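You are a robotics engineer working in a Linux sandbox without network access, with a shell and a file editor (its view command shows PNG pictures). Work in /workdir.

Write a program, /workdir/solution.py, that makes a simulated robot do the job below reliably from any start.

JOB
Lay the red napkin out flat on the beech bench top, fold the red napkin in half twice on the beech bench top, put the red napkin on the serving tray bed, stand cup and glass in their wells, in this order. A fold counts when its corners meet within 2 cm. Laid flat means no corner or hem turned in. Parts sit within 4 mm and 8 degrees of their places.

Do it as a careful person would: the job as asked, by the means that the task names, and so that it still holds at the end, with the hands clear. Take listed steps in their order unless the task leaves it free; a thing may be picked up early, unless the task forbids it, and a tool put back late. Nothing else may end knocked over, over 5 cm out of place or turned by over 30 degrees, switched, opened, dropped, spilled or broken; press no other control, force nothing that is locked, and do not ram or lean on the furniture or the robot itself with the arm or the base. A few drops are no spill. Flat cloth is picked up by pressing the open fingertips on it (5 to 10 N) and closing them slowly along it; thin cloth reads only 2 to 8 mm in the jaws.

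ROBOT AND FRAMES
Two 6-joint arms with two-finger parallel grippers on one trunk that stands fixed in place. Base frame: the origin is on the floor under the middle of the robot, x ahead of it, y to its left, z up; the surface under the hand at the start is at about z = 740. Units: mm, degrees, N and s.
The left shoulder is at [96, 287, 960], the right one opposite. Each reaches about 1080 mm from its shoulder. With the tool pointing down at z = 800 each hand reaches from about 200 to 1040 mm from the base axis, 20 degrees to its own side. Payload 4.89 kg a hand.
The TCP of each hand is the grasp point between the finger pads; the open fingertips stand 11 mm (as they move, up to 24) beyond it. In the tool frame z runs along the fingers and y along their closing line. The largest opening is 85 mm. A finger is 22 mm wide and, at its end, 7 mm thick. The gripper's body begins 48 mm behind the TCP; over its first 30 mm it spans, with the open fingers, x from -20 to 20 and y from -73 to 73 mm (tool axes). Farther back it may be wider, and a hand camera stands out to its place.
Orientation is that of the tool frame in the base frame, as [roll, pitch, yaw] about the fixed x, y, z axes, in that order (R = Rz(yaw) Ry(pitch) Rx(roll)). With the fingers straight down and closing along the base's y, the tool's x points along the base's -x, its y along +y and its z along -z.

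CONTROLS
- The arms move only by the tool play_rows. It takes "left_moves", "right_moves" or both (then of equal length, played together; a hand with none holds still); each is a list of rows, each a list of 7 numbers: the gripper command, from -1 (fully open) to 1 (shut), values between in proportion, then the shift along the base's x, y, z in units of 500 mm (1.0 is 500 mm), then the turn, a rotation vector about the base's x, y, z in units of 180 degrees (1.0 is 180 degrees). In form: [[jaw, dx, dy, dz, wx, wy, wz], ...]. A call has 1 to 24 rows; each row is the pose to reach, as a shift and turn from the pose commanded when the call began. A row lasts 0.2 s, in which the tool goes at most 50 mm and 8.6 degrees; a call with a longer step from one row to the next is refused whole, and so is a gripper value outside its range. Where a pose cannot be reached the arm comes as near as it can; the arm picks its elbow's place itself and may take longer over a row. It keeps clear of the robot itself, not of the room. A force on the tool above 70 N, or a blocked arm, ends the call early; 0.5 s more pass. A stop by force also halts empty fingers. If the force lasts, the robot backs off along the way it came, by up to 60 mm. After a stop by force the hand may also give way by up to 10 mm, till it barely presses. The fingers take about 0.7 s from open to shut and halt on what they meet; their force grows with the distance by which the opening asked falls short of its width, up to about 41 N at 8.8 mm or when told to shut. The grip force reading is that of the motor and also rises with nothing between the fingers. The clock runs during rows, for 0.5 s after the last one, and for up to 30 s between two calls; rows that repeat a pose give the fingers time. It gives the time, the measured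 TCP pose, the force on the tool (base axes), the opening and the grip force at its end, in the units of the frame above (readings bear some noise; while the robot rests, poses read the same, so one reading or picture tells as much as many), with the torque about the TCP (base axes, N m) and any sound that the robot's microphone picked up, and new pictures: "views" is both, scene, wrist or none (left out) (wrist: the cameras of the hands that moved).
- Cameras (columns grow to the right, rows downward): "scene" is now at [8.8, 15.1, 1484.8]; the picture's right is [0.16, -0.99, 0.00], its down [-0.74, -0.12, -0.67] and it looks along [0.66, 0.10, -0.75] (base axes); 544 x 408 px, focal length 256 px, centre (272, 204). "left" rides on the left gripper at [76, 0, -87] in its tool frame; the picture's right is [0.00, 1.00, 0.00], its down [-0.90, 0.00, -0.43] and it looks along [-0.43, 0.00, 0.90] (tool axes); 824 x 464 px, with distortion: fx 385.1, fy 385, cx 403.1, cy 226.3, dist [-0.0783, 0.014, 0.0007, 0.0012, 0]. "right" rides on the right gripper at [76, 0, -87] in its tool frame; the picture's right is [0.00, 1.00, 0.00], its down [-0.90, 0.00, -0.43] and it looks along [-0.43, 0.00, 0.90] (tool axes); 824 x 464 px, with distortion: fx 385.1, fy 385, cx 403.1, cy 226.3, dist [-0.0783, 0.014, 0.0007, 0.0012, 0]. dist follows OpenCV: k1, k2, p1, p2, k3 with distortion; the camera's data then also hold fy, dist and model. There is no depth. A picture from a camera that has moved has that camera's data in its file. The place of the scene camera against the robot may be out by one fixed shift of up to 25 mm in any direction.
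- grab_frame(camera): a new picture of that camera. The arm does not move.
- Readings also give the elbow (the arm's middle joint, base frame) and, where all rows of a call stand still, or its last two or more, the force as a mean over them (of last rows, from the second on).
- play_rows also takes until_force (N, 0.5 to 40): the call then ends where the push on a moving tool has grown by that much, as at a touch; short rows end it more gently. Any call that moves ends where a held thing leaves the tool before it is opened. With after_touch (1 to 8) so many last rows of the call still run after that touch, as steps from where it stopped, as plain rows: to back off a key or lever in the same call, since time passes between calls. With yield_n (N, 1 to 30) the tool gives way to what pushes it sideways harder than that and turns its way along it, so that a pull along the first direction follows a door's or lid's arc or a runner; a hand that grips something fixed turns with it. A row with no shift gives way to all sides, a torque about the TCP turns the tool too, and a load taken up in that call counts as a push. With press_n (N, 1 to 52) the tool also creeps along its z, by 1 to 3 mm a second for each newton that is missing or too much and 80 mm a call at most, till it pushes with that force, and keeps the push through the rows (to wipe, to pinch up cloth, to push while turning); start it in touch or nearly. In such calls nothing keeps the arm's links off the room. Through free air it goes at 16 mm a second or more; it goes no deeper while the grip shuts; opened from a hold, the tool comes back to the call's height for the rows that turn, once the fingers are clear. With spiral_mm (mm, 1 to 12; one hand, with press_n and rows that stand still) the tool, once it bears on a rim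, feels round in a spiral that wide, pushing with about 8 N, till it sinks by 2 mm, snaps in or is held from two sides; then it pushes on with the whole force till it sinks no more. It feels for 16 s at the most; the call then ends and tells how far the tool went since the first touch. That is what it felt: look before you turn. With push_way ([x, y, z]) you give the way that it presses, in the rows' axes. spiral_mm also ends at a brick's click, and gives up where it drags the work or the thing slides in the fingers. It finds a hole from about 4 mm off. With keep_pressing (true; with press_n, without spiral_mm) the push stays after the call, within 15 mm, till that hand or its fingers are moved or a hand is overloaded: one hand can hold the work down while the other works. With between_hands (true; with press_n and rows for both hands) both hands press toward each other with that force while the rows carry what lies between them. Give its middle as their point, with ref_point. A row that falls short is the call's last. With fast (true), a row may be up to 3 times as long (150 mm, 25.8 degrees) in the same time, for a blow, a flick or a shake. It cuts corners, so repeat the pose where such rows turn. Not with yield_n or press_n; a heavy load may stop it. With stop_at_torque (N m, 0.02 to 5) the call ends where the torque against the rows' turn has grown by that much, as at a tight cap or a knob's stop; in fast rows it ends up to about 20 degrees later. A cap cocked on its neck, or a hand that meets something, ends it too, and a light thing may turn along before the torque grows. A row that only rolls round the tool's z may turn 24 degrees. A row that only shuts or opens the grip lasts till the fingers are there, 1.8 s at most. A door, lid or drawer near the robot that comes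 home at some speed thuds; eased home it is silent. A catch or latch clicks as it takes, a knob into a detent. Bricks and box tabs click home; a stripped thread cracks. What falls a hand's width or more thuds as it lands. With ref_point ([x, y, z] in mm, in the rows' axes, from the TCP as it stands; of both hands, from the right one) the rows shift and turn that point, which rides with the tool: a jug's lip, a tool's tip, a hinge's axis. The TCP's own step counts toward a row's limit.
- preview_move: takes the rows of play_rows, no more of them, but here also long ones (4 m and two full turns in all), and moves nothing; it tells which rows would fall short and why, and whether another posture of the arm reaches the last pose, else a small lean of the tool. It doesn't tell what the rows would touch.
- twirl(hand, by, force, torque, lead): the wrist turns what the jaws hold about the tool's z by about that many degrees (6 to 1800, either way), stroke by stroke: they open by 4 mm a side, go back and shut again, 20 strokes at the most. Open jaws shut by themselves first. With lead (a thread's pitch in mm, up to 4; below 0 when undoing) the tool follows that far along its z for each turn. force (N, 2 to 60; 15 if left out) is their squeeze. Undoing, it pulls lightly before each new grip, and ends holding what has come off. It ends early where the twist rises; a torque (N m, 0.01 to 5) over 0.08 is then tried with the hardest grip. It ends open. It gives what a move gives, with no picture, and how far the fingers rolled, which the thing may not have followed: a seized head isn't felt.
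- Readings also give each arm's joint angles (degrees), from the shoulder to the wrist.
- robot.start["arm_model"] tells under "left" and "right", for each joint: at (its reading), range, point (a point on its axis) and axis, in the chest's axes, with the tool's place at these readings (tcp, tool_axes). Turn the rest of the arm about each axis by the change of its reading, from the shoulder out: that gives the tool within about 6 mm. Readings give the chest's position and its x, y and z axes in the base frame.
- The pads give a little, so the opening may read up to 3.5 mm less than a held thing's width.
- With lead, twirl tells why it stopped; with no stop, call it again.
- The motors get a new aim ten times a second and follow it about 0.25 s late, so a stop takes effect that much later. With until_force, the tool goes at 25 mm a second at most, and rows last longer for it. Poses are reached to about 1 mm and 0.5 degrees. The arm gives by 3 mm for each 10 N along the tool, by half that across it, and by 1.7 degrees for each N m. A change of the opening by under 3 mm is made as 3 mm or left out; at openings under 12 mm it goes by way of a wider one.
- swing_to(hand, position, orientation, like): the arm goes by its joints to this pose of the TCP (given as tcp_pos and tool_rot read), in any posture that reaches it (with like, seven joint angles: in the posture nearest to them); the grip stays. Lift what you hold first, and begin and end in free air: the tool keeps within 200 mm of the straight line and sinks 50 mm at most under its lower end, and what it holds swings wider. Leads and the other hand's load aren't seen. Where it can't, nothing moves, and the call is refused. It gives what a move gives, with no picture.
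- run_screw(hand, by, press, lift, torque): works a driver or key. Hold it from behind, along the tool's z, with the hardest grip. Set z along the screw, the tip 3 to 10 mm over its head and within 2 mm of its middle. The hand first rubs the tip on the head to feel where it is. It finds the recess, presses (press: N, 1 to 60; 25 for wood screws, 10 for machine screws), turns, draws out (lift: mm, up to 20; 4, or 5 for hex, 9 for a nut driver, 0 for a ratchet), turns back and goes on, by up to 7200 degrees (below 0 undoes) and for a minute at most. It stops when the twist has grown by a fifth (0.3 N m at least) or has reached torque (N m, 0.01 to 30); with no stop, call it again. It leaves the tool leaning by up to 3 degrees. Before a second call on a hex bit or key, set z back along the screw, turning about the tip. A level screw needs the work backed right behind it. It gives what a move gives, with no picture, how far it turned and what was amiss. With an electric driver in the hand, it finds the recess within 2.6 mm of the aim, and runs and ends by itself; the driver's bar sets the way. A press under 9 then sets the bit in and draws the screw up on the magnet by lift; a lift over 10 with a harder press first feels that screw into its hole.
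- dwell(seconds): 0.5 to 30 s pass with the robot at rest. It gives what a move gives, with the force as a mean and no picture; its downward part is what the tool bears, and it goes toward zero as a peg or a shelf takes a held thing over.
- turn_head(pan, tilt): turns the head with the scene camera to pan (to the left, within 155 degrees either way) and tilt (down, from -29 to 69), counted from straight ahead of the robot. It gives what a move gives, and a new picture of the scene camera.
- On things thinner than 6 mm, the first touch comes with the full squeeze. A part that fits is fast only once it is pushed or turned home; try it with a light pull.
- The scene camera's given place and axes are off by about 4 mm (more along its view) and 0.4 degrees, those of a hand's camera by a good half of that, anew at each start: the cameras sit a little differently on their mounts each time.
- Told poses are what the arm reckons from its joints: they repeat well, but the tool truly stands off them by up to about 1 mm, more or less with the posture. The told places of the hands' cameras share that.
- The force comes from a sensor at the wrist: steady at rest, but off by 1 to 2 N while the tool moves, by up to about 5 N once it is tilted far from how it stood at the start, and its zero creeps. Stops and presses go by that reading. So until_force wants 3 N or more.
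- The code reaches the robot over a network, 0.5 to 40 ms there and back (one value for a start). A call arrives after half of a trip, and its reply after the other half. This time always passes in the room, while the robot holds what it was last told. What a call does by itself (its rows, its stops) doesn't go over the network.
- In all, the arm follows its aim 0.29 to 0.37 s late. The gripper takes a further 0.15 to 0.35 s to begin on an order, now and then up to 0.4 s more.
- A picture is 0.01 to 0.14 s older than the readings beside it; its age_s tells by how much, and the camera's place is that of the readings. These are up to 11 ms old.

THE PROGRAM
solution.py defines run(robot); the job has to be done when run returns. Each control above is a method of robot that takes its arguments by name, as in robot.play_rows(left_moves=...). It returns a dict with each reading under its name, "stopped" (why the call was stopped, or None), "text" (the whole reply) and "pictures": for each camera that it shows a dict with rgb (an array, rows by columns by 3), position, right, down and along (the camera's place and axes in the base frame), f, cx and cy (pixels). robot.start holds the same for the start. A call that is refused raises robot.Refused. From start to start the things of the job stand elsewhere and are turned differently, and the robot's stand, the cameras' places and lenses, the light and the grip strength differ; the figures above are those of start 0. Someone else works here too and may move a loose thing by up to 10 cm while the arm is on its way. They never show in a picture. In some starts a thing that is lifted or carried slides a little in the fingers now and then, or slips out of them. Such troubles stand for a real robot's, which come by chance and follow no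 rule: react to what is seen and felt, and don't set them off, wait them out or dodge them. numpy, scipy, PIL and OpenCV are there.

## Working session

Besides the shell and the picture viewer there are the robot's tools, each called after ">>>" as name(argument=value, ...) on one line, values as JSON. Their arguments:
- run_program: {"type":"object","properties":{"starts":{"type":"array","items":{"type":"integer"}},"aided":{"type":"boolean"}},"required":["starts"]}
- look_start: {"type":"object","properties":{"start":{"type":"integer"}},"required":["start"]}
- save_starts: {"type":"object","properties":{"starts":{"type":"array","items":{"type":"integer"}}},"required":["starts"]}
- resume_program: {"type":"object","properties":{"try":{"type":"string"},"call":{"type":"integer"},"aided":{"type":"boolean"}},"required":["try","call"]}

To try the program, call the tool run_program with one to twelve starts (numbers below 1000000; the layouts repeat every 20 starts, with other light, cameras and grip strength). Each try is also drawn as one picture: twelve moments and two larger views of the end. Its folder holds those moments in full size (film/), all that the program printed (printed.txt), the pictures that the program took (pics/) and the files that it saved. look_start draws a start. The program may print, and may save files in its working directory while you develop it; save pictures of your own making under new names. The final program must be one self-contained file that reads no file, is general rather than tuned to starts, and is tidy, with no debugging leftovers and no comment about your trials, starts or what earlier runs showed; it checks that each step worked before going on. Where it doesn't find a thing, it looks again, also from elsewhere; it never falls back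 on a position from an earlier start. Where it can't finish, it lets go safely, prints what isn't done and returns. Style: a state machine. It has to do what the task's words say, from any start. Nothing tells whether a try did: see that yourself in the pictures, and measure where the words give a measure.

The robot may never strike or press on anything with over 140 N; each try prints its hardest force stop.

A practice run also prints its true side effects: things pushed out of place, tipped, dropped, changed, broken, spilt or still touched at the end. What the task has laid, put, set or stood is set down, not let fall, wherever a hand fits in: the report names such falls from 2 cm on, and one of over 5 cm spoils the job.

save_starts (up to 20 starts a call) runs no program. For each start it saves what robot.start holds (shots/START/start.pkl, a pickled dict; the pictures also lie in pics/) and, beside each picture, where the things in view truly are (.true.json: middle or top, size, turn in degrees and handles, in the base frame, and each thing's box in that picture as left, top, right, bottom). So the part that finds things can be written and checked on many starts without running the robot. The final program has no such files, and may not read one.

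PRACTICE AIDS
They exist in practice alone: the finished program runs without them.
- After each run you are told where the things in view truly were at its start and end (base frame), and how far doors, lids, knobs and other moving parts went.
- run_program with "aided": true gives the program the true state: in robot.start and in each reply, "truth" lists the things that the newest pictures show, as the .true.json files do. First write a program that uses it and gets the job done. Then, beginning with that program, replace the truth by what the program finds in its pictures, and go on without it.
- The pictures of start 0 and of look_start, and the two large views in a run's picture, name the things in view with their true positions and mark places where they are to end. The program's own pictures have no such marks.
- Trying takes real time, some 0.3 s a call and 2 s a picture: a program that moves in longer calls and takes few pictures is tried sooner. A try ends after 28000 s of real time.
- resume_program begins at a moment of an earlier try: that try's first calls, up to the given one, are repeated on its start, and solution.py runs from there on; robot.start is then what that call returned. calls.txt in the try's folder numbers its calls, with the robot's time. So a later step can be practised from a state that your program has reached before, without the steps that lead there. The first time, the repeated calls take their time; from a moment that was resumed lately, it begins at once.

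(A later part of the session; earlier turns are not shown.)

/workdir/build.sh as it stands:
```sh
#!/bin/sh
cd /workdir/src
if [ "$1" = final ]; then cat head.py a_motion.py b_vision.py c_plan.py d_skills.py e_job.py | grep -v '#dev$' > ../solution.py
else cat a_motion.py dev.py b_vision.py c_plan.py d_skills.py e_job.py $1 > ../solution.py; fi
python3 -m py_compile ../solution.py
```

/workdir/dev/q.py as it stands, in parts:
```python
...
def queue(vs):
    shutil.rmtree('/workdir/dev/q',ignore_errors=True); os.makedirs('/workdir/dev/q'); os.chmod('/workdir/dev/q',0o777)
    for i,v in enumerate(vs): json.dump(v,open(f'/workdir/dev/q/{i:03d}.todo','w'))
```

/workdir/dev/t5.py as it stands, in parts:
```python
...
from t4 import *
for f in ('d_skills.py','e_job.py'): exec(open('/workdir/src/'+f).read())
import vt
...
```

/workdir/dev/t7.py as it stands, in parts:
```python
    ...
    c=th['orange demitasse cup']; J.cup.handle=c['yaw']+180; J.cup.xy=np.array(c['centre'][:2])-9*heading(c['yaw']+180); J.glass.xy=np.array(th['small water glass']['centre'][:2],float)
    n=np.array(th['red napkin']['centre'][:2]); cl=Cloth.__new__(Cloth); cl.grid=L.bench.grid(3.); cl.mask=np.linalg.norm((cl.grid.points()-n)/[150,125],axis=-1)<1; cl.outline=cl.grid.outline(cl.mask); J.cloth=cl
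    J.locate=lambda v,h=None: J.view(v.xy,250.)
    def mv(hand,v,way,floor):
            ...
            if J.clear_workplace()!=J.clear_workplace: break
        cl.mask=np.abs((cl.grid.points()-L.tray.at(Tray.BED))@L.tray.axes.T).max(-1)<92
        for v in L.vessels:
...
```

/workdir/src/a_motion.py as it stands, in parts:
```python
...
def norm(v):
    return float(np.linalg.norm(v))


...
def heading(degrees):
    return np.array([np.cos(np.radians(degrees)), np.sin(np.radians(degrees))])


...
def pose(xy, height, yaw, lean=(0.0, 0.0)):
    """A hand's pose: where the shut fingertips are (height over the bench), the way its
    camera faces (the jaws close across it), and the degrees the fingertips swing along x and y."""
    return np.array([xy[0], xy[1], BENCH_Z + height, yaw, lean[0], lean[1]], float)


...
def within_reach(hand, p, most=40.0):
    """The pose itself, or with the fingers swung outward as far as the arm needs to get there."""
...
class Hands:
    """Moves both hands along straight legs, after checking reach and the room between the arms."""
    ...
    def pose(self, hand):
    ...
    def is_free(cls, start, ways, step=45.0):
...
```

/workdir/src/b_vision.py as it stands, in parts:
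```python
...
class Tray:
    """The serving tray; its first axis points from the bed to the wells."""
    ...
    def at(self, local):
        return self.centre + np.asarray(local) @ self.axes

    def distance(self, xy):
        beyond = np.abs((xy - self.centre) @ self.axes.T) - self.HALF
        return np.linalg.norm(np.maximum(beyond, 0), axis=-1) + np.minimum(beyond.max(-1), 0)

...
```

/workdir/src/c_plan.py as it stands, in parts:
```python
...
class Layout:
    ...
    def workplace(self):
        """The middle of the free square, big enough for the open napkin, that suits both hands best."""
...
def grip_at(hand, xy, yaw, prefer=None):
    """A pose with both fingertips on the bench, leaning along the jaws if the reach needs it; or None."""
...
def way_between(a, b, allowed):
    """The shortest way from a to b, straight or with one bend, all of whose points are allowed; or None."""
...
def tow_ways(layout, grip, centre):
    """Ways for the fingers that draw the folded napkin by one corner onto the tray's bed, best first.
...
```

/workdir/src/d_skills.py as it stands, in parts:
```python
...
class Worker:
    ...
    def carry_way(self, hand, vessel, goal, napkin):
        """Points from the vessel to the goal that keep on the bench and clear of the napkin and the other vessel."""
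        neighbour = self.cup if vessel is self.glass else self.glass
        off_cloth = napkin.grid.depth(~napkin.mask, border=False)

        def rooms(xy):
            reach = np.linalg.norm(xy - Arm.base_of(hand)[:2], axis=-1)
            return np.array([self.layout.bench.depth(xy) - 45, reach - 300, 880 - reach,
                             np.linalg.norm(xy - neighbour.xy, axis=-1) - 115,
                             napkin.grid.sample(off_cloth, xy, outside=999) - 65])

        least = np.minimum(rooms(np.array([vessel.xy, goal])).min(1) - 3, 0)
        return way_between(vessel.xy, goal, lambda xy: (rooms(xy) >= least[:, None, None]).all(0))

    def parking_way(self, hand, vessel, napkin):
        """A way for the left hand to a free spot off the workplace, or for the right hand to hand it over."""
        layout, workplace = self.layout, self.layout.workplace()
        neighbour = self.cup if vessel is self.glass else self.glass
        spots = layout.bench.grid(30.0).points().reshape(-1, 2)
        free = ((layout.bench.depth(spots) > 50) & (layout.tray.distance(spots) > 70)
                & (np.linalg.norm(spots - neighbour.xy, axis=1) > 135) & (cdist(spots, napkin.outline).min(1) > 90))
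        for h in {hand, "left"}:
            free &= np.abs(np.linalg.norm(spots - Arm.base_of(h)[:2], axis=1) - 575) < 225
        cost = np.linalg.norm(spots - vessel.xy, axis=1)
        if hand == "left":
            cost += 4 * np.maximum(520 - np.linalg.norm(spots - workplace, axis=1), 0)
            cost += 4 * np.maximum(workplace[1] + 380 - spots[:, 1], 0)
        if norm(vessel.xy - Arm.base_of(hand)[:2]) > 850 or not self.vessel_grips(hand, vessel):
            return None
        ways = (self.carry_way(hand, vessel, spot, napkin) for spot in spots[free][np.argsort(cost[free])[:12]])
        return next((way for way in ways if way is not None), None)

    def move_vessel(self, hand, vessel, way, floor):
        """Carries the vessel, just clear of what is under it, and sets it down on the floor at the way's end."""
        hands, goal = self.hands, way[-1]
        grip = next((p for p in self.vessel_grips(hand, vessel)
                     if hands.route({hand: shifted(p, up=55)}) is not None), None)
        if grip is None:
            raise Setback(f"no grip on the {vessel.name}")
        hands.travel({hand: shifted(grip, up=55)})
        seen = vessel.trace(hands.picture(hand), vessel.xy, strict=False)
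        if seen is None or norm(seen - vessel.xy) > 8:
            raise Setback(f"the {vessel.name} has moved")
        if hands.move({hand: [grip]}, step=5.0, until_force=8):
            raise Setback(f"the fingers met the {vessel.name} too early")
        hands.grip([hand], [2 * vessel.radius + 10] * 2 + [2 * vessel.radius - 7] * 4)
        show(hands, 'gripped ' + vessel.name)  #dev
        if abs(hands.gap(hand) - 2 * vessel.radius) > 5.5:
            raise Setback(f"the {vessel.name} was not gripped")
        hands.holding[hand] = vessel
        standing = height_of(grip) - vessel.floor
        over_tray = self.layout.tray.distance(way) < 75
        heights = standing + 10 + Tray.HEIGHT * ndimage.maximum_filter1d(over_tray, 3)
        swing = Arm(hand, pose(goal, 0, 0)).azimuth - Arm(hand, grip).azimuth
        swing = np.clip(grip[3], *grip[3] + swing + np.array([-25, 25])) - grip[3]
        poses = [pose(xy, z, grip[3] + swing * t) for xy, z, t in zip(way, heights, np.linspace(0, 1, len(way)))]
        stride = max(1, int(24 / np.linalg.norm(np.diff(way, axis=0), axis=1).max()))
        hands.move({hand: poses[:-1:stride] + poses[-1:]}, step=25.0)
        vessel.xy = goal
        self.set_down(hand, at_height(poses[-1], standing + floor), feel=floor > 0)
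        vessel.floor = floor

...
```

```bash
cd /workdir/src; python3 - <<'E'
def sub(f,a,b):
    s=open(f).read(); assert s.count(a)==1,(f,a,s.count(a)); open(f,'w').write(s.replace(a,b))
sub('d_skills.py','''            cost += 4 * np.maximum(520 - np.linalg.norm(spots - workplace, axis=1), 0)
            cost += 4 * np.maximum(workplace[1] + 380 - spots[:, 1], 0)
''','''            bed, well = layout.tray.at(Tray.BED), layout.tray.at(vessel.well)
            to_well = np.linspace(spots, well, 12)
            cost = (np.linalg.norm(spots - well, axis=1)
                    + 2 * np.maximum(190 - np.linalg.norm(to_well - bed, axis=-1), 0).max(0)
                    + 3 * np.maximum(300 - cdist(spots, np.linspace(workplace, bed, 12)).min(1), 0)
                    + 4 * np.maximum(500 - np.linalg.norm(spots - workplace, axis=1), 0)
                    + 4 * np.maximum(workplace[1] + 380 - spots[:, 1], 0))
''')
sub('d_skills.py','''        """Points from the vessel to the goal that keep on the bench and clear of the napkin and the other vessel."""''',
'''        """Points from the vessel to the goal that keep on the bench, clear of the other vessel and,
        unless it lies on the tray and there is no way round, of the napkin."""''')
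sub('d_skills.py','''        return way_between(vessel.xy, goal, lambda xy: (rooms(xy) >= least[:, None, None]).all(0))
''','''        for count in (5, 4)[:1 + int(self.layout.tray.distance(napkin.centre) < 0)]:
            way = way_between(vessel.xy, goal, lambda xy: (rooms(xy) >= least[:, None, None])[:count].all(0))
            if way is not None and np.linalg.norm(np.diff(way, axis=0), axis=1).sum() < norm(goal - vessel.xy) + 300:
                return way
        return None
''')
sub('d_skills.py','''        over_tray = self.layout.tray.distance(way) < 75
        heights = standing + 10 + Tray.HEIGHT * ndimage.maximum_filter1d(over_tray, 3)
''','''        tray = self.layout.tray
        ground = Tray.HEIGHT * (tray.distance(way) < 75) + 14 * (np.linalg.norm(way - tray.at(Tray.BED), axis=1) < 150)
        heights = standing + 10 + ndimage.maximum_filter1d(ground, 3)
''')
E
cd ../dev; python3 - <<'E'
s=open('t7.py').read()
s=s.replace("J.cloth=cl\n","J.cloth=cl; cl.centre=n\n")
s=s.replace("        cl.mask=np.abs(","""        W=L.workplace(); cl.centre=L.tray.at(Tray.BED)
        for a in (135,45,225,315):
            spot=W+102*heading(a); r='-'
            for i,((fingers,turns),side) in enumerate(itertools.product(tow_ways(L,spot,W),(90,-90))):
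                grip=grip_at('left',spot,a+side)
                if grip is None: continue
                way=[within_reach('left',pose(xy,32,grip[3]+t)) for xy,t in zip(fingers,turns)]
                if Hands.is_free({'left':grip,'right':Hands.REST['right']},{'left':way}): r=f'{np.linalg.norm(np.diff(fingers,axis=0),axis=1).sum():.0f}/{turns[-1]:.0f}'; break
            out.append(r)
        out.append('|')
        cl.mask=np.abs(""")
open('t7.py','w').write(s)
E
python3 t7.py
```

```text
0 l:cup[545, -111]>[785, 755] l:glass[605, -230]>[545, 665] 527/-54 508/36 906/-234 992/216 | 418 455
1 l:cup[431, -229]>[405, 535] l:glass[412, -319]>[615, 565] 446/-63 520/27 - 901/207 | 156 155
2 l:cup[562, -134]>[855, 485] l:glass[570, -237]>[825, 635] 725/-79 786/11 893/-169 - | 155 373
3 l:cup[466, -148]>[445, 465] l:glass[535, -236]>[595, 585] 493/-54 432/36 - 878/216 | 126 138
4 l:cup[558, -46]>[495, 755] l:glass[626, -195]>[495, 575] 648/-17 596/73 - 862/163 | 459 255
5 l:cup[484, -78]>[445, 465] l:glass[536, -266]>[445, 615] 550/-96 597/84 - 787/174 | 421 441
6 l:cup[497, -227]>[475, 485] r:glass[579, -336]>[505, -235] l:glass[505, -235]>[565, 605] 501/-99 479/-9 719/-189 678/171 | 197 177
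7 l:cup[479, -46]>[845, 515] l:glass[496, -167]>[815, 665] 697/-69 763/21 914/-159 - | 200 449
8 l:cup[436, -255]>[375, 255] r:glass[407, -362]>[405, -285] l:glass[405, -285]>[465, 405] 501/-34 445/56 - - | 119 147
9 l:cup[477, -174]>[395, 715] l:glass[481, -285]>[545, 715] 597/-68 603/22 807/-158 994/202 | 314 241
10 r:cup[671, -220]>[605, -145] l:cup[605, -145]>[725, 485] r:glass[581, -387]>[545, -205] l:glass[545, -205]>[815, 605] 502/-101 491/79 - - | 131 279
11 l:cup[338, -204]>[405, 485] r:glass[443, -357]>[405, -295] l:glass[405, -295]>[555, 545] 524/-102 439/78 - 676/168 | 279 249
12 l:cup[472, -260]>[445, 345] r:glass[538, -422]>[475, -255] l:glass[475, -255]>[535, 495] 678/-47 509/43 - 676/133 | 313 273
13 l:cup[424, -145]>[395, 565] l:glass[453, -289]>[485, 685] 547/-36 500/54 - 975/234 | 400 411
14 l:cup[398, -259]>[425, 465] r:glass[532, -431]>[425, -285] l:glass[425, -285]>[545, 555] 523/-27 449/63 - 661/153 | 201 185
15 l:cup[489, -219]>[845, 475] l:glass[484, -314]>[755, 595] 497/-27 479/63 - 948/243 | 182 465
16 l:cup[593, -150]>[495, 585] l:glass[557, -263]>[585, 705] 529/-54 481/36 943/-234 916/216 | 353 372
17 l:cup[551, -108]>[825, 645] r:glass[628, -297]>[555, -195] l:glass[555, -195]>[495, 375] 545/-69 511/21 - 892/201 | 418 376
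18 l:cup[393, -226]>[845, 305] r:glass[504, -379]>[395, -295] l:glass[395, -295]>[785, 455] 477/-18 478/72 - 961/252 | 156 502
19 l:cup[547, -100]>[675, 735] l:glass[574, -212]>[555, 645] 560/-90 545/0 813/-180 903/180 | 133 487
```

```bash
cd /workdir; ./build.sh; cd dev; python3 -c "from q import queue; queue([{'limit':520,'setbacks':4}]*6+[{'limit':520,'setbacks':4,'taut1':328}]*6)"
```

```text
(no output)
```

>>> run_program(starts=[8,10,9,0,2,3,4,5,7,12,15,17], aided=true)

```text
start 8: the program ran to its end; ended at 399 s after 204 calls; force stops 0; side effects: et napkin is still touched; picture: runs/051_start8/film.png
truly, at the start (base frame, mm): red napkin middle [713.0, -343.0, 748.0], its own corners [[655.0, -230.0, 741.0], [759.0, -379.0, 755.0], [719.0, -296.0, 759.0], [836.0, -321.0, 747.0]], 37% lying open; beech bench top top [680.0, 100.0, 740.0], turned 90.0 degrees; serving tray bed top [631.0, 135.0, 746.0], turned 56.0 degrees; serving tray middle [596.0, 158.0, 747.0], turned 56.0 degrees; orange demitasse cup middle [439.0, -247.0, 767.0], turned -109.0 degrees; small water glass middle [407.0, -362.0, 778.0], turned -47.0 degrees; shipping label middle [625.0, -625.0, 815.0], turned -90.0 degrees; label feeder middle [655.0, -625.0, 777.0], turned -90.0 degrees; sugar cube box middle [508.0, -620.0, 755.0], turned -87.0 degrees
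truly, at the end (base frame, mm): red napkin middle [389.0, -415.0, 860.0], its own corners [[395.0, -420.0, 1108.0], [389.0, -365.0, 790.0], [397.0, -281.0, 746.0], [374.0, -486.0, 794.0]], 11% lying open; beech bench top top [680.0, 100.0, 740.0], turned 90.0 degrees; serving tray bed top [631.0, 135.0, 746.0], turned 56.0 degrees; serving tray middle [596.0, 159.0, 747.0], turned 56.0 degrees; orange demitasse cup middle [374.0, 254.0, 767.0], turned -88.0 degrees; small water glass middle [463.0, 402.0, 778.0], turned 1.0 degrees; almond cookie box middle [385.0, -570.0, 759.0], turned -3.0 degrees; sugar cube box middle [508.0, -620.0, 755.0], turned -87.0 degrees; shipping label middle [625.0, -625.0, 815.0], turned -90.0 degrees; ground coffee pack middle [385.0, -665.0, 760.0], turned 2.0 degrees
truly, parts that move: brown carton left wall turns from 90 (shut) to 0 (open) degrees: 2 at the start, 2 to 2 on the way, 2 at the end; brown carton left top flap turns from 90 (shut) to 0 (open) degrees: 0 at the start, 0 to 0 on the way, 0 at the end; brown carton front top flap turns from 90 (shut) to 0 (open) degrees: 0 at the start, 0 to 0 on the way, 0 at the end
relay: the napkin has moved
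relay: the napkin has moved
relay: the napkin has moved
relay: the napkin has moved
hang_from_slant: the left hand has no cloth
finish: stopped: stopped in row 1 (left hand): the held thing left the tool; the commanded pose is now the measured one
Not done: fold the napkin twice; put the napkin on the tray; stand the cup in its well; stand the glass in its well

start 10: the program ran to its end; ended at 534 s after 235 calls; force stops 0; side effects: none; picture: runs/051_start10/film.png
truly, at the start (base frame, mm): red napkin middle [870.0, -308.0, 747.0], its own corners [[797.0, -185.0, 741.0], [936.0, -363.0, 757.0], [876.0, -260.0, 753.0], [997.0, -290.0, 749.0]], 37% lying open; beech bench top top [880.0, 150.0, 740.0], turned 90.0 degrees; serving tray bed top [784.0, 189.0, 746.0], turned -11.0 degrees; serving tray middle [792.0, 230.0, 747.0], turned -11.0 degrees; orange demitasse cup middle [680.0, -224.0, 767.0], turned 159.0 degrees; small water glass middle [581.0, -387.0, 778.0], turned 156.0 degrees; almond cookie box middle [585.0, -520.0, 759.0], turned -3.0 degrees; shipping label middle [825.0, -575.0, 815.0], turned -90.0 degrees; sugar cube box middle [708.0, -570.0, 755.0], turned -87.0 degrees; label feeder middle [855.0, -575.0, 777.0], turned -90.0 degrees; ground coffee pack middle [585.0, -615.0, 760.0], turned 2.0 degrees
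truly, at the end (base frame, mm): red napkin middle [825.0, -241.0, 750.0], its own corners [[649.0, -192.0, 741.0], [884.0, -194.0, 741.0], [866.0, -310.0, 744.0], [706.0, -174.0, 743.0]], 30% lying open; beech bench top top [880.0, 150.0, 740.0], turned 90.0 degrees; serving tray bed top [784.0, 189.0, 746.0], turned -11.0 degrees; serving tray middle [792.0, 230.0, 747.0], turned -11.0 degrees; orange demitasse cup middle [763.0, 489.0, 767.0], turned -173.0 degrees; small water glass middle [603.0, 429.0, 778.0], turned -172.0 degrees; almond cookie box middle [585.0, -520.0, 759.0], turned -3.0 degrees; ground coffee pack middle [585.0, -615.0, 760.0], turned 2.0 degrees; sugar cube box middle [708.0, -570.0, 755.0], turned -87.0 degrees
truly, parts that move: brown carton left bottom flap turns from 90 (shut) to 0 (open) degrees: 0 at the start, 0 to 0 on the way, 0 at the end; brown carton left wall turns from 90 (shut) to 0 (open) degrees: 2 at the start, 2 to 2 on the way, 2 at the end; brown carton left top flap turns from 90 (shut) to 0 (open) degrees: 0 at the start, 0 to 0 on the way, 0 at the end; brown carton front top flap turns from 90 (shut) to 0 (open) degrees: 0 at the start, 0 to 0 on the way, 0 at the end; brown carton front bottom flap turns from 90 (shut) to 0 (open) degrees: 0 at the start, 0 to 0 on the way, 0 at the end
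hang_from_slant: no edge of the napkin is within reach
hang_from_corners: stopped: stopped in row 5 (left hand): the held thing left the tool; the commanded pose is now the measured one
Not done: fold the napkin twice; put the napkin on the tray; stand the cup in its well; stand the glass in its well

start 9: the program ran to its end; ended at 105 s after 64 calls; force stops 5, the hardest at 84 N; side effects: none; picture: runs/051_start9/film.png
truly, at the start (base frame, mm): red napkin middle [718.0, -240.0, 748.0], its own corners [[676.0, -117.0, 741.0], [771.0, -291.0, 758.0], [730.0, -193.0, 755.0], [845.0, -234.0, 749.0]], 36% lying open; beech bench top top [730.0, 200.0, 740.0], turned 90.0 degrees; serving tray bed top [629.0, 534.0, 746.0], turned 112.0 degrees; serving tray middle [590.0, 518.0, 747.0], turned 112.0 degrees; orange demitasse cup middle [486.0, -177.0, 767.0], turned 161.0 degrees; small water glass middle [481.0, -285.0, 778.0], turned 95.0 degrees; almond cookie box middle [435.0, -470.0, 759.0], turned -3.0 degrees; shipping label middle [675.0, -525.0, 815.0], turned -90.0 degrees
truly, at the end (base frame, mm): red napkin middle [718.0, -240.0, 748.0], its own corners [[676.0, -117.0, 741.0], [771.0, -291.0, 758.0], [730.0, -193.0, 755.0], [845.0, -234.0, 749.0]], 36% lying open; beech bench top top [730.0, 200.0, 740.0], turned 90.0 degrees; serving tray bed top [629.0, 534.0, 746.0], turned 112.0 degrees; serving tray middle [590.0, 518.0, 747.0], turned 112.0 degrees; orange demitasse cup middle [397.0, 724.0, 767.0], turned -117.0 degrees; small water glass middle [481.0, -285.0, 778.0], turned 95.0 degrees; almond cookie box middle [435.0, -470.0, 759.0], turned -3.0 degrees; ground coffee pack middle [435.0, -565.0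, 760.0], turned 2.0 degrees; sugar cube box middle [558.0, -520.0, 755.0], turned -87.0 degrees; shipping label middle [675.0, -525.0, 815.0], turned -90.0 degrees; brown carton left bottom flap middle [418.0, -715.0, 748.0], turned to 0.0 degrees (shut 90.0, open 0.0); label feeder middle [705.0, -525.0, 777.0], turned -90.0 degrees; brown carton left wall middle [500.0, -715.0, 748.0], turned to 2.0 degrees (shut 90.0, open 0.0); brown carton front bottom flap middle [414.0, -745.0, 742.0], turned to 0.0 degrees (shut 90.0, open 0.0); brown carton left top flap middle [582.0, -715.0, 748.0], turned to 0.0 degrees (shut 90.0, open 0.0); brown carton middle [500.0, -745.0, 742.0], turned -90.0 degrees
truly, parts that move: brown carton left wall turns from 90 (shut) to 0 (open) degrees: 2 at the start, 2 to 2 on the way, 2 at the end; brown carton left top flap turns from 90 (shut) to 0 (open) degrees: 0 at the start, 0 to 0 on the way, 0 at the end; brown carton front top flap turns from 90 (shut) to 0 (open) degrees: 0 at the start, 0 to 0 on the way, 0 at the end; brown carton left bottom flap turns from 90 (shut) to 0 (open) degrees: 0 at the start, 0 to 0 on the way, 0 at the end; brown carton front bottom flap turns from 90 (shut) to 0 (open) degrees: 0 at the start, 0 to 0 on the way, 0 at the end
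clear_workplace: stopped: stopped in row 3 (left hand): the force on the tool passed its limit at 70 N (the readings are from after the stop); the commanded pose is now the measured one
survey: stopped: stopped in row 3 (left hand): the force on the tool passed its limit at 84 N (the readings are from after the stop); the commanded pose is now the measured one
survey: stopped: stopped in row 3 (left hand): the force on the tool passed its limit at 76 N (the readings are from after the stop); the commanded pose is now the measured one
survey: stopped: stopped in row 3 (left hand): the force on the tool passed its limit at 70 N (the readings are from after the stop); the commanded pose is now the measured one
survey: stopped: stopped in row 4 (left hand): the force on the tool passed its limit at 70 N (the readings are from after the stop); the commanded pose is now the measured one
Not done: fold the napkin twice; put the napkin on the tray; stand the cup in its well; stand the glass in its well

start 0: the program ran to its end; ended at 543 s after 253 calls; force stops 0; side effects: none; picture: runs/051_start0/film.png
truly, at the start (base frame, mm): red napkin middle [870.0, -134.0, 747.0], its own corners [[835.0, -13.0, 741.0], [916.0, -180.0, 755.0], [885.0, -89.0, 754.0], [999.0, -137.0, 749.0]], 36% lying open; beech bench top top [880.0, 300.0, 740.0], turned 90.0 degrees; serving tray bed top [738.0, 444.0, 746.0], turned -144.0 degrees; serving tray middle [763.0, 410.0, 747.0], turned -144.0 degrees; orange demitasse cup middle [549.0, -103.0, 767.0], turned -110.0 degrees; small water glass middle [605.0, -230.0, 778.0], turned -15.0 degrees; almond cookie box middle [585.0, -370.0, 759.0], turned -3.0 degrees
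truly, at the end (base frame, mm): red napkin middle [742.0, -39.0, 743.0], its own corners [[584.0, -234.0, 741.0], [837.0, -178.0, 741.0], [890.0, 117.0, 779.0], [587.0, 95.0, 741.0]], 81% lying open; beech bench top top [880.0, 300.0, 740.0], turned 90.0 degrees; serving tray bed top [738.0, 444.0, 746.0], turned -144.0 degrees; serving tray middle [763.0, 410.0, 747.0], turned -144.0 degrees; orange demitasse cup middle [782.0, 761.0, 767.0], turned -63.0 degrees; small water glass middle [546.0, 661.0, 778.0], turned 41.0 degrees; ground coffee pack middle [585.0, -465.0, 760.0], turned 2.0 degrees; almond cookie box middle [585.0, -370.0, 759.0], turned -3.0 degrees; brown carton left bottom flap middle [568.0, -615.0, 748.0], turned to 0.0 degrees (shut 90.0, open 0.0); brown carton front bottom flap middle [564.0, -645.0, 742.0], turned to 0.0 degrees (shut 90.0, open 0.0); brown carton left wall middle [650.0, -615.0, 748.0], turned to 2.0 degrees (shut 90.0, open 0.0); sugar cube box middle [708.0, -420.0, 755.0], turned -87.0 degrees; brown carton middle [650.0, -645.0, 742.0], turned -90.0 degrees
truly, parts that move: brown carton left wall turns from 90 (shut) to 0 (open) degrees: 2 at the start, 2 to 2 on the way, 2 at the end; brown carton left bottom flap turns from 90 (shut) to 0 (open) degrees: 0 at the start, 0 to 0 on the way, 0 at the end; brown carton left top flap turns from 90 (shut) to 0 (open) degrees: 0 at the start, 0 to 0 on the way, 0 at the end; brown carton front bottom flap turns from 90 (shut) to 0 (open) degrees: 0 at the start, 0 to 0 on the way, 0 at the end; brown carton front top flap turns from 90 (shut) to 0 (open) degrees: 0 at the start, 0 to 0 on the way, 0 at the end
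relay: the napkin has moved
relay: the napkin has moved
relay: the napkin has moved
relay: the napkin has moved
Not done: fold the napkin twice; put the napkin on the tray; stand the cup in its well; stand the glass in its well

start 2: the program ran to its end; ended at 525 s after 254 calls; force stops 0; side effects: none; picture: runs/051_start2/film.png
truly, at the start (base frame, mm): red napkin middle [814.0, -119.0, 747.0], its own corners [[817.0, 12.0, 741.0], [846.0, -202.0, 758.0], [851.0, -59.0, 759.0], [936.0, -163.0, 749.0]], 36% lying open; beech bench top top [830.0, 300.0, 740.0], turned 90.0 degrees; serving tray bed top [612.0, 644.0, 746.0], turned -169.0 degrees; serving tray middle [621.0, 603.0, 747.0], turned -169.0 degrees; orange demitasse cup middle [564.0, -126.0, 767.0], turned -101.0 degrees; small water glass middle [570.0, -237.0, 778.0], turned -16.0 degrees; almond cookie box middle [535.0, -370.0, 759.0], turned -3.0 degrees
truly, at the end (base frame, mm): red napkin middle [597.0, -7.0, 742.0], its own corners [[752.0, 198.0, 741.0], [773.0, -144.0, 751.0], [498.0, -185.0, 744.0], [411.0, 134.0, 741.0]], 92% lying open; beech bench top top [830.0, 300.0, 740.0], turned 90.0 degrees; serving tray bed top [612.0, 644.0, 746.0], turned -169.0 degrees; serving tray middle [621.0, 603.0, 747.0], turned -169.0 degrees; orange demitasse cup middle [825.0, 406.0, 767.0], turned -113.0 degrees; small water glass middle [825.0, 606.0, 778.0], turned 15.0 degrees; ground coffee pack middle [535.0, -465.0, 760.0], turned 2.0 degrees; almond cookie box middle [535.0, -370.0, 759.0], turned -3.0 degrees; brown carton left bottom flap middle [518.0, -615.0, 748.0], turned to 0.0 degrees (shut 90.0, open 0.0); brown carton front bottom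 flap middle [514.0, -645.0, 742.0], turned to 0.0 degrees (shut 90.0, open 0.0); brown carton left wall middle [600.0, -615.0, 748.0], turned to 2.0 degrees (shut 90.0, open 0.0); sugar cube box middle [658.0, -420.0, 755.0], turned -87.0 degrees; brown carton middle [600.0, -645.0, 742.0], turned -90.0 degrees; shipping label middle [775.0, -425.0, 815.0], turned -90.0 degrees; brown carton left top flap middle [682.0, -615.0, 748.0], turned to 0.0 degrees (shut 90.0, open 0.0)
truly, parts that move: brown carton left wall turns from 90 (shut) to 0 (open) degrees: 2 at the start, 2 to 2 on the way, 2 at the end; brown carton left bottom flap turns from 90 (shut) to 0 (open) degrees: 0 at the start, 0 to 0 on the way, 0 at the end; brown carton left top flap turns from 90 (shut) to 0 (open) degrees: 0 at the start, 0 to 0 on the way, 0 at the end; brown carton front bottom flap turns from 90 (shut) to 0 (open) degrees: 0 at the start, 0 to 0 on the way, 0 at the end; brown carton front top flap turns from 90 (shut) to 0 (open) degrees: 0 at the start, 0 to 0 on the way, 0 at the end
clear_workplace: stopped: stopped in row 4 (left hand): the held thing left the tool; the commanded pose is now the measured one
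relay: the napkin has moved
relay: the napkin has moved
Not done: fold the napkin twice; put the napkin on the tray; stand the cup in its well; stand the glass in its well

start 3: the program ran to its end; ended at 451 s after 235 calls; force stops 0; side effects: none; picture: runs/051_start3/film.png
truly, at the start (base frame, mm): red napkin middle [781.0, -219.0, 747.0], its own corners [[744.0, -96.0, 741.0], [825.0, -270.0, 756.0], [796.0, -175.0, 753.0], [909.0, -223.0, 749.0]], 36% lying open; beech bench top top [780.0, 250.0, 740.0], turned 90.0 degrees; serving tray bed top [683.0, 289.0, 746.0], turned 36.0 degrees; serving tray middle [659.0, 323.0, 747.0], turned 36.0 degrees; orange demitasse cup middle [471.0, -141.0, 767.0], turned -118.0 degrees; small water glass middle [535.0, -236.0, 778.0], turned -12.0 degrees; almond cookie box middle [485.0, -420.0, 759.0], turned -3.0 degrees; sugar cube box middle [608.0, -470.0, 755.0], turned -87.0 degrees; shipping label middle [725.0, -475.0, 815.0], turned -90.0 degrees; ground coffee pack middle [485.0, -515.0, 760.0], turned 2.0 degrees
truly, at the end (base frame, mm): red napkin middle [622.0, -96.0, 742.0], its own corners [[424.0, -129.0, 750.0], [428.0, -133.0, 749.0], [770.0, -222.0, 752.0], [764.0, -217.0, 746.0]], 52% lying open; beech bench top top [780.0, 250.0, 740.0], turned 90.0 degrees; serving tray bed top [683.0, 289.0, 746.0], turned 36.0 degrees; serving tray middle [659.0, 323.0, 747.0], turned 36.0 degrees; orange demitasse cup middle [445.0, 474.0, 767.0], turned -75.0 degrees; small water glass middle [595.0, 585.0, 778.0], turned 42.0 degrees; ground coffee pack middle [485.0, -515.0, 760.0], turned 2.0 degrees; almond cookie box middle [485.0, -420.0, 759.0], turned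 -3.0 degrees; sugar cube box middle [608.0, -470.0, 755.0], turned -87.0 degrees; brown carton left bottom flap middle [468.0, -665.0, 748.0], turned to 0.0 degrees (shut 90.0, open 0.0); shipping label middle [725.0, -475.0, 815.0], turned -90.0 degrees; brown carton left wall middle [550.0, -665.0, 748.0], turned to 2.0 degrees (shut 90.0, open 0.0); brown carton front bottom flap middle [464.0, -695.0, 742.0], turned to 0.0 degrees (shut 90.0, open 0.0); brown carton middle [550.0, -695.0, 742.0], turned -90.0 degrees; brown carton left top flap middle [632.0, -665.0, 748.0], turned to 0.0 degrees (shut 90.0, open 0.0); label feeder middle [755.0, -475.0, 777.0], turned -90.0 degrees
truly, parts that move: brown carton left wall turns from 90 (shut) to 0 (open) degrees: 2 at the start, 2 to 2 on the way, 2 at the end; brown carton left bottom flap turns from 90 (shut) to 0 (open) degrees: 0 at the start, 0 to 0 on the way, 0 at the end; brown carton left top flap turns from 90 (shut) to 0 (open) degrees: 0 at the start, 0 to 0 on the way, 0 at the end; brown carton front bottom flap turns from 90 (shut) to 0 (open) degrees: 0 at the start, 0 to 0 on the way, 0 at the end
second_fold: the napkin has moved
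second_fold: the napkin has moved
second_fold: the napkin has moved
second_fold: the napkin has moved
second_fold: the napkin has moved
Not done: fold the napkin twice; put the napkin on the tray; stand the cup in its well; stand the glass in its well

start 4: the program ran to its end; ended at 530 s after 253 calls; force stops 0; side effects: none; picture: runs/051_start4/film.png
truly, at the start (base frame, mm): red napkin middle [834.0, -132.0, 747.0], its own corners [[769.0, -12.0, 741.0], [893.0, -176.0, 755.0], [840.0, -86.0, 752.0], [960.0, -114.0, 749.0]], 36% lying open; beech bench top top [830.0, 300.0, 740.0], turned 90.0 degrees; serving tray bed top [685.0, 521.0, 746.0], turned 163.0 degrees; serving tray middle [673.0, 481.0, 747.0], turned 163.0 degrees; orange demitasse cup middle [550.0, -47.0, 767.0], turned 2.0 degrees; small water glass middle [626.0, -195.0, 778.0], turned 71.0 degrees; almond cookie box middle [535.0, -370.0, 759.0], turned -3.0 degrees; shipping label middle [775.0, -425.0, 815.0], turned -90.0 degrees; sugar cube box middle [658.0, -420.0, 755.0], turned -87.0 degrees
truly, at the end (base frame, mm): red napkin middle [697.0, -30.0, 744.0], its own corners [[803.0, 145.0, 770.0], [572.0, 126.0, 759.0], [532.0, -210.0, 741.0], [783.0, -155.0, 758.0]], 77% lying open; beech bench top top [830.0, 300.0, 740.0], turned 90.0 degrees; serving tray bed top [685.0, 521.0, 746.0], turned 163.0 degrees; serving tray middle [673.0, 481.0, 747.0], turned 163.0 degrees; orange demitasse cup middle [493.0, 743.0, 767.0], turned 60.0 degrees; small water glass middle [499.0, 572.0, 778.0], turned 121.0 degrees; ground coffee pack middle [535.0, -465.0, 760.0], turned 2.0 degrees; almond cookie box middle [535.0, -370.0, 759.0],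 turned -3.0 degrees; brown carton left bottom flap middle [518.0, -615.0, 748.0], turned to 0.0 degrees (shut 90.0, open 0.0); brown carton front bottom flap middle [514.0, -645.0, 742.0], turned to 0.0 degrees (shut 90.0, open 0.0); brown carton left wall middle [600.0, -615.0, 748.0], turned to 2.0 degrees (shut 90.0, open 0.0); sugar cube box middle [658.0, -420.0, 755.0], turned -87.0 degrees; brown carton middle [600.0, -645.0, 742.0], turned -90.0 degrees; shipping label middle [775.0, -425.0, 815.0], turned -90.0 degrees; brown carton left top flap middle [682.0, -615.0, 748.0], turned to 0.0 degrees (shut 90.0, open 0.0)
truly, parts that move: brown carton left wall turns from 90 (shut) to 0 (open) degrees: 2 at the start, 2 to 2 on the way, 2 at the end; brown carton left top flap turns from 90 (shut) to 0 (open) degrees: 0 at the start, 0 to 0 on the way, 0 at the end; brown carton left bottom flap turns from 90 (shut) to 0 (open) degrees: 0 at the start, 0 to 0 on the way, 0 at the end; brown carton front top flap turns from 90 (shut) to 0 (open) degrees: 0 at the start, 0 to 0 on the way, 0 at the end; brown carton front bottom flap turns from 90 (shut) to 0 (open) degrees: 0 at the start, 0 to 0 on the way, 0 at the end
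relay: the napkin has moved
relay: the napkin has moved
relay: the napkin has moved
relay: the napkin has moved
Not done: fold the napkin twice; put the napkin on the tray; stand the cup in its well; stand the glass in its well

start 5: the program ran to its end; ended at 530 s after 250 calls; force stops 0; side effects: none; picture: runs/051_start5/film.png
truly, at the start (base frame, mm): red napkin middle [772.0, -211.0, 748.0], its own corners [[718.0, -84.0, 741.0], [820.0, -265.0, 754.0], [783.0, -164.0, 754.0], [899.0, -204.0, 749.0]], 36% lying open; beech bench top top [780.0, 250.0, 740.0], turned 90.0 degrees; serving tray bed top [693.0, 411.0, 746.0], turned 174.0 degrees; serving tray middle [689.0, 369.0, 747.0], turned 174.0 degrees; orange demitasse cup middle [476.0, -78.0, 767.0], turned -5.0 degrees; small water glass middle [536.0, -266.0, 778.0], turned 125.0 degrees; almond cookie box middle [485.0, -420.0, 759.0], turned -3.0 degrees; sugar cube box middle [608.0, -470.0, 755.0], turned -87.0 degrees; shipping label middle [725.0, -475.0, 815.0], turned -90.0 degrees; ground coffee pack middle [485.0, -515.0, 760.0], turned 2.0 degrees
truly, at the end (base frame, mm): red napkin middle [652.0, 1.0, 744.0], its own corners [[762.0, -188.0, 745.0], [759.0, 102.0, 759.0], [565.0, 154.0, 741.0], [471.0, -152.0, 741.0]], 74% lying open; beech bench top top [780.0, 250.0, 740.0], turned 90.0 degrees; serving tray bed top [693.0, 411.0, 746.0], turned 174.0 degrees; serving tray middle [689.0, 369.0, 747.0], turned 174.0 degrees; orange demitasse cup middle [433.0, 458.0, 767.0], turned 31.0 degrees; small water glass middle [442.0, 614.0, 778.0], turned -173.0 degrees; ground coffee pack middle [485.0, -515.0, 760.0], turned 2.0 degrees; almond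 cookie box middle [485.0, -420.0, 759.0], turned -3.0 degrees; sugar cube box middle [608.0, -470.0, 755.0], turned -87.0 degrees; brown carton left bottom flap middle [468.0, -665.0, 748.0], turned to 0.0 degrees (shut 90.0, open 0.0); shipping label middle [725.0, -475.0, 815.0], turned -90.0 degrees; brown carton left wall middle [550.0, -665.0, 748.0], turned to 2.0 degrees (shut 90.0, open 0.0); brown carton front bottom flap middle [464.0, -695.0, 742.0], turned to 0.0 degrees (shut 90.0, open 0.0); brown carton middle [550.0, -695.0, 742.0], turned -90.0 degrees; brown carton left top flap middle [632.0, -665.0, 748.0], turned to 0.0 degrees (shut 90.0, open 0.0); label feeder middle [755.0, -475.0, 777.0], turned -90.0 degrees
truly, parts that move: brown carton left wall turns from 90 (shut) to 0 (open) degrees: 2 at the start, 2 to 2 on the way, 2 at the end; brown carton left top flap turns from 90 (shut) to 0 (open) degrees: 0 at the start, 0 to 0 on the way, 0 at the end; brown carton front top flap turns from 90 (shut) to 0 (open) degrees: 0 at the start, 0 to 0 on the way, 0 at the end; brown carton left bottom flap turns from 90 (shut) to 0 (open) degrees: 0 at the start, 0 to 0 on the way, 0 at the end; brown carton front bottom flap turns from 90 (shut) to 0 (open) degrees: 0 at the start, 0 to 0 on the way, 0 at the end
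relay: the napkin has moved
relay: the napkin has moved
hang_from_slant: stopped: stopped in row 5 (left hand): the held thing left the tool; the commanded pose is now the measured one
Not done: fold the napkin twice; put the napkin on the tray; stand the cup in its well; stand the glass in its well

start 7: the program ran to its end; ended at 528 s after 253 calls; force stops 0; side effects: none; picture: runs/051_start7/film.png
truly, at the start (base frame, mm): red napkin middle [707.0, -158.0, 747.0], its own corners [[662.0, -32.0, 741.0], [749.0, -212.0, 755.0], [719.0, -112.0, 753.0], [834.0, -154.0, 749.0]], 36% lying open; beech bench top top [730.0, 300.0, 740.0], turned 90.0 degrees; serving tray bed top [534.0, 625.0, 746.0], turned -159.0 degrees; serving tray middle [549.0, 585.0, 747.0], turned -159.0 degrees; orange demitasse cup middle [480.0, -55.0, 767.0], turned 96.0 degrees; small water glass middle [496.0, -167.0, 778.0], turned -69.0 degrees; almond cookie box middle [435.0, -370.0, 759.0], turned -3.0 degrees
truly, at the end (base frame, mm): red napkin middle [577.0, -7.0, 741.0], its own corners [[408.0, 188.0, 741.0], [417.0, -139.0, 757.0], [735.0, -189.0, 749.0], [741.0, 132.0, 741.0]], 97% lying open; beech bench top top [730.0, 300.0, 740.0], turned 90.0 degrees; serving tray bed top [534.0, 625.0, 746.0], turned -159.0 degrees; serving tray middle [549.0, 585.0, 747.0], turned -159.0 degrees; orange demitasse cup middle [855.0, 502.0, 767.0], turned 123.0 degrees; small water glass middle [818.0, 661.0, 778.0], turned -23.0 degrees; ground coffee pack middle [435.0, -465.0, 760.0], turned 2.0 degrees; almond cookie box middle [435.0, -370.0, 759.0], turned -3.0 degrees; sugar cube box middle [558.0, -420.0, 755.0], turned -87.0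 degrees; brown carton left bottom flap middle [418.0, -615.0, 748.0], turned to 0.0 degrees (shut 90.0, open 0.0); shipping label middle [675.0, -425.0, 815.0], turned -90.0 degrees; brown carton left wall middle [500.0, -615.0, 748.0], turned to 2.0 degrees (shut 90.0, open 0.0); brown carton front bottom flap middle [414.0, -645.0, 742.0], turned to 0.0 degrees (shut 90.0, open 0.0); brown carton middle [500.0, -645.0, 742.0], turned -90.0 degrees; brown carton left top flap middle [582.0, -615.0, 748.0], turned to 0.0 degrees (shut 90.0, open 0.0); brown carton front top flap middle [586.0, -645.0, 742.0], turned to 0.0 degrees (shut 90.0, open 0.0)
truly, parts that move: brown carton left wall turns from 90 (shut) to 0 (open) degrees: 2 at the start, 2 to 2 on the way, 2 at the end; brown carton left top flap turns from 90 (shut) to 0 (open) degrees: 0 at the start, 0 to 0 on the way, 0 at the end; brown carton left bottom flap turns from 90 (shut) to 0 (open) degrees: 0 at the start, 0 to 0 on the way, 0 at the end; brown carton front bottom flap turns from 90 (shut) to 0 (open) degrees: 0 at the start, 0 to 0 on the way, 0 at the end; brown carton front top flap turns from 90 (shut) to 0 (open) degrees: 0 at the start, 0 to 0 on the way, 0 at the end
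relay: the napkin has moved
relay: the napkin has moved
relay: the napkin has moved
relay: the napkin has moved
Not done: fold the napkin twice; put the napkin on the tray; stand the cup in its well; stand the glass in its well

start 12: the program ran to its end; ended at 514 s after 256 calls; force stops 0; side effects: none; picture: runs/051_start12/film.png
truly, at the start (base frame, mm): red napkin middle [791.0, -323.0, 747.0], its own corners [[804.0, -185.0, 741.0], [813.0, -414.0, 749.0], [820.0, -289.0, 759.0], [904.0, -374.0, 748.0]], 37% lying open; beech bench top top [780.0, 100.0, 740.0], turned 90.0 degrees; serving tray bed top [772.0, 308.0, 746.0], turned 133.0 degrees; serving tray middle [741.0, 279.0, 747.0], turned 133.0 degrees; orange demitasse cup middle [469.0, -269.0, 767.0], turned 66.0 degrees; small water glass middle [538.0, -422.0, 778.0], turned 32.0 degrees; almond cookie box middle [485.0, -570.0, 759.0], turned -3.0 degrees
truly, at the end (base frame, mm): red napkin middle [584.0, -117.0, 742.0], its own corners [[417.0, 65.0, 746.0], [726.0, 30.0, 741.0], [757.0, -291.0, 744.0], [414.0, -262.0, 754.0]], 95% lying open; beech bench top top [780.0, 100.0, 740.0], turned 90.0 degrees; serving tray bed top [772.0, 308.0, 746.0], turned 133.0 degrees; serving tray middle [741.0, 279.0, 747.0], turned 133.0 degrees; orange demitasse cup middle [446.0, 329.0, 767.0], turned 93.0 degrees; small water glass middle [535.0, 487.0, 778.0], turned 78.0 degrees; almond cookie box middle [485.0, -570.0, 759.0], turned -3.0 degrees; ground coffee pack middle [485.0, -665.0, 760.0], turned 2.0 degrees; sugar cube box middle [608.0, -620.0, 755.0], turned -87.0 degrees; shipping label middle [725.0, -625.0, 815.0], turned -90.0 degrees
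truly, parts that move: brown carton left wall turns from 90 (shut) to 0 (open) degrees: 2 at the start, 2 to 2 on the way, 2 at the end; brown carton left bottom flap turns from 90 (shut) to 0 (open) degrees: 0 at the start, 0 to 0 on the way, 0 at the end; brown carton left top flap turns from 90 (shut) to 0 (open) degrees: 0 at the start, 0 to 0 on the way, 0 at the end; brown carton front bottom flap turns from 90 (shut) to 0 (open) degrees: 0 at the start, 0 to 0 on the way, 0 at the end
relay: the napkin has moved
relay: the napkin has moved
relay: the napkin has moved
relay: the napkin has moved
relay: the napkin has moved
Not done: fold the napkin twice; put the napkin on the tray; stand the cup in its well; stand the glass in its well

start 15: the program ran to its end; ended at 526 s after 251 calls; force stops 0; side effects: none; picture: runs/051_start15/film.png
truly, at the start (base frame, mm): red napkin middle [725.0, -241.0, 747.0], its own corners [[712.0, -112.0, 741.0], [769.0, -323.0, 750.0], [748.0, -198.0, 753.0], [849.0, -269.0, 749.0]], 36% lying open; beech bench top top [730.0, 200.0, 740.0], turned 90.0 degrees; serving tray bed top [582.0, 340.0, 746.0], turned -117.0 degrees; serving tray middle [619.0, 321.0, 747.0], turned -117.0 degrees; orange demitasse cup middle [498.0, -223.0, 767.0], turned 155.0 degrees; small water glass middle [484.0, -314.0, 778.0], turned 81.0 degrees; shipping label middle [675.0, -525.0, 815.0], turned -90.0 degrees; almond cookie box middle [435.0, -470.0, 759.0], turned -3.0 degrees; sugar cube box middle [558.0, -520.0, 755.0], turned -87.0 degrees; label feeder middle [705.0, -525.0, 777.0], turned -90.0 degrees
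truly, at the end (base frame, mm): red napkin middle [635.0, -92.0, 746.0], its own corners [[522.0, -269.0, 750.0], [742.0, -221.0, 741.0], [760.0, 15.0, 748.0], [477.0, 6.0, 742.0]], 66% lying open; beech bench top top [730.0, 200.0, 740.0], turned 90.0 degrees; serving tray bed top [582.0, 340.0, 746.0], turned -117.0 degrees; serving tray middle [619.0, 321.0, 747.0], turned -117.0 degrees; orange demitasse cup middle [855.0, 474.0, 767.0], turned -170.0 degrees; small water glass middle [754.0, 592.0, 778.0], turned 132.0 degrees; almond cookie box middle [435.0, -470.0, 759.0], turned -3.0 degrees; ground coffee pack middle [435.0, -565.0, 760.0], turned 2.0 degrees; sugar cube box middle [558.0, -520.0, 755.0], turned -87.0 degrees; shipping label middle [675.0, -525.0, 815.0], turned -90.0 degrees; brown carton left bottom flap middle [418.0, -715.0, 748.0], turned to 0.0 degrees (shut 90.0, open 0.0); label feeder middle [705.0, -525.0, 777.0], turned -90.0 degrees; brown carton left wall middle [500.0, -715.0, 748.0], turned to 2.0 degrees (shut 90.0, open 0.0); brown carton front bottom flap middle [414.0, -745.0, 742.0], turned to 0.0 degrees (shut 90.0, open 0.0); brown carton left top flap middle [582.0, -715.0, 748.0], turned to 0.0 degrees (shut 90.0, open 0.0); brown carton middle [500.0, -745.0, 742.0], turned -90.0 degrees
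truly, parts that move: brown carton left wall turns from 90 (shut) to 0 (open) degrees: 2 at the start, 2 to 2 on the way, 2 at the end; brown carton left bottom flap turns from 90 (shut) to 0 (open) degrees: 0 at the start, 0 to 0 on the way, 0 at the end; brown carton left top flap turns from 90 (shut) to 0 (open) degrees: 0 at the start, 0 to 0 on the way, 0 at the end; brown carton front bottom flap turns from 90 (shut) to 0 (open) degrees: 0 at the start, 0 to 0 on the way, 0 at the end; brown carton front top flap turns from 90 (shut) to 0 (open) degrees: 0 at the start, 0 to 0 on the way, 0 at the end
relay: the napkin has moved
relay: the napkin has moved
relay: the napkin has moved
relay: the napkin has moved
relay: the napkin has moved
Not done: fold the napkin twice; put the napkin on the tray; stand the cup in its well; stand the glass in its well

start 17: the program ran to its end; ended at 303 s after 163 calls; force stops 0; side effects: none; picture: runs/051_start17/film.png
truly, at the start (base frame, mm): red napkin middle [794.0, -158.0, 747.0], its own corners [[726.0, -49.0, 741.0], [834.0, -185.0, 751.0], [794.0, -109.0, 754.0], [916.0, -119.0, 749.0]], 36% lying open; beech bench top top [830.0, 250.0, 740.0], turned 90.0 degrees; serving tray bed top [753.0, 358.0, 746.0], turned -159.0 degrees; serving tray middle [768.0, 319.0, 747.0], turned -159.0 degrees; orange demitasse cup middle [543.0, -104.0, 767.0], turned -27.0 degrees; small water glass middle [628.0, -297.0, 778.0], turned 74.0 degrees; almond cookie box middle [535.0, -420.0, 759.0], turned -3.0 degrees; sugar cube box middle [658.0, -470.0, 755.0], turned -87.0 degrees; ground coffee pack middle [535.0, -515.0, 760.0], turned 2.0 degrees; shipping label middle [775.0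, -475.0, 815.0], turned -90.0 degrees
truly, at the end (base frame, mm): red napkin middle [693.0, -109.0, 743.0], its own corners [[798.0, -267.0, 741.0], [789.0, 60.0, 742.0], [501.0, 39.0, 741.0], [579.0, -311.0, 741.0]], 80% lying open; beech bench top top [830.0, 250.0, 740.0], turned 90.0 degrees; serving tray bed top [753.0, 358.0, 746.0], turned -159.0 degrees; serving tray middle [768.0, 319.0, 747.0], turned -159.0 degrees; orange demitasse cup middle [815.0, 640.0, 767.0], turned -5.0 degrees; small water glass middle [494.0, 400.0, 778.0], turned 103.0 degrees; ground coffee pack middle [535.0, -515.0, 760.0], turned 2.0 degrees; almond cookie box middle [535.0, -420.0, 759.0], turned -3.0 degrees; brown carton left bottom flap middle [518.0, -665.0, 748.0], turned to 0.0 degrees (shut 90.0, open 0.0); sugar cube box middle [658.0, -470.0, 755.0], turned -87.0 degrees; brown carton front bottom flap middle [514.0, -695.0, 742.0], turned to 0.0 degrees (shut 90.0, open 0.0); brown carton left wall middle [600.0, -665.0, 748.0], turned to 2.0 degrees (shut 90.0, open 0.0); shipping label middle [775.0, -475.0, 815.0], turned -90.0 degrees; brown carton middle [600.0, -695.0, 742.0], turned -90.0 degrees
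truly, parts that move: brown carton left wall turns from 90 (shut) to 0 (open) degrees: 2 at the start, 2 to 2 on the way, 2 at the end; brown carton left top flap turns from 90 (shut) to 0 (open) degrees: 0 at the start, 0 to 0 on the way, 0 at the end; brown carton left bottom flap turns from 90 (shut) to 0 (open) degrees: 0 at the start, 0 to 0 on the way, 0 at the end; brown carton front top flap turns from 90 (shut) to 0 (open) degrees: 0 at the start, 0 to 0 on the way, 0 at the end; brown carton front bottom flap turns from 90 (shut) to 0 (open) degrees: 0 at the start, 0 to 0 on the way, 0 at the end
clear_workplace: the cup has moved
clear_workplace: the cup is not where it was
relay: the napkin has moved
relay: the napkin has moved
relay: the napkin has moved
Not done: fold the napkin twice; put the napkin on the tray; stand the cup in its well; stand the glass in its well
```

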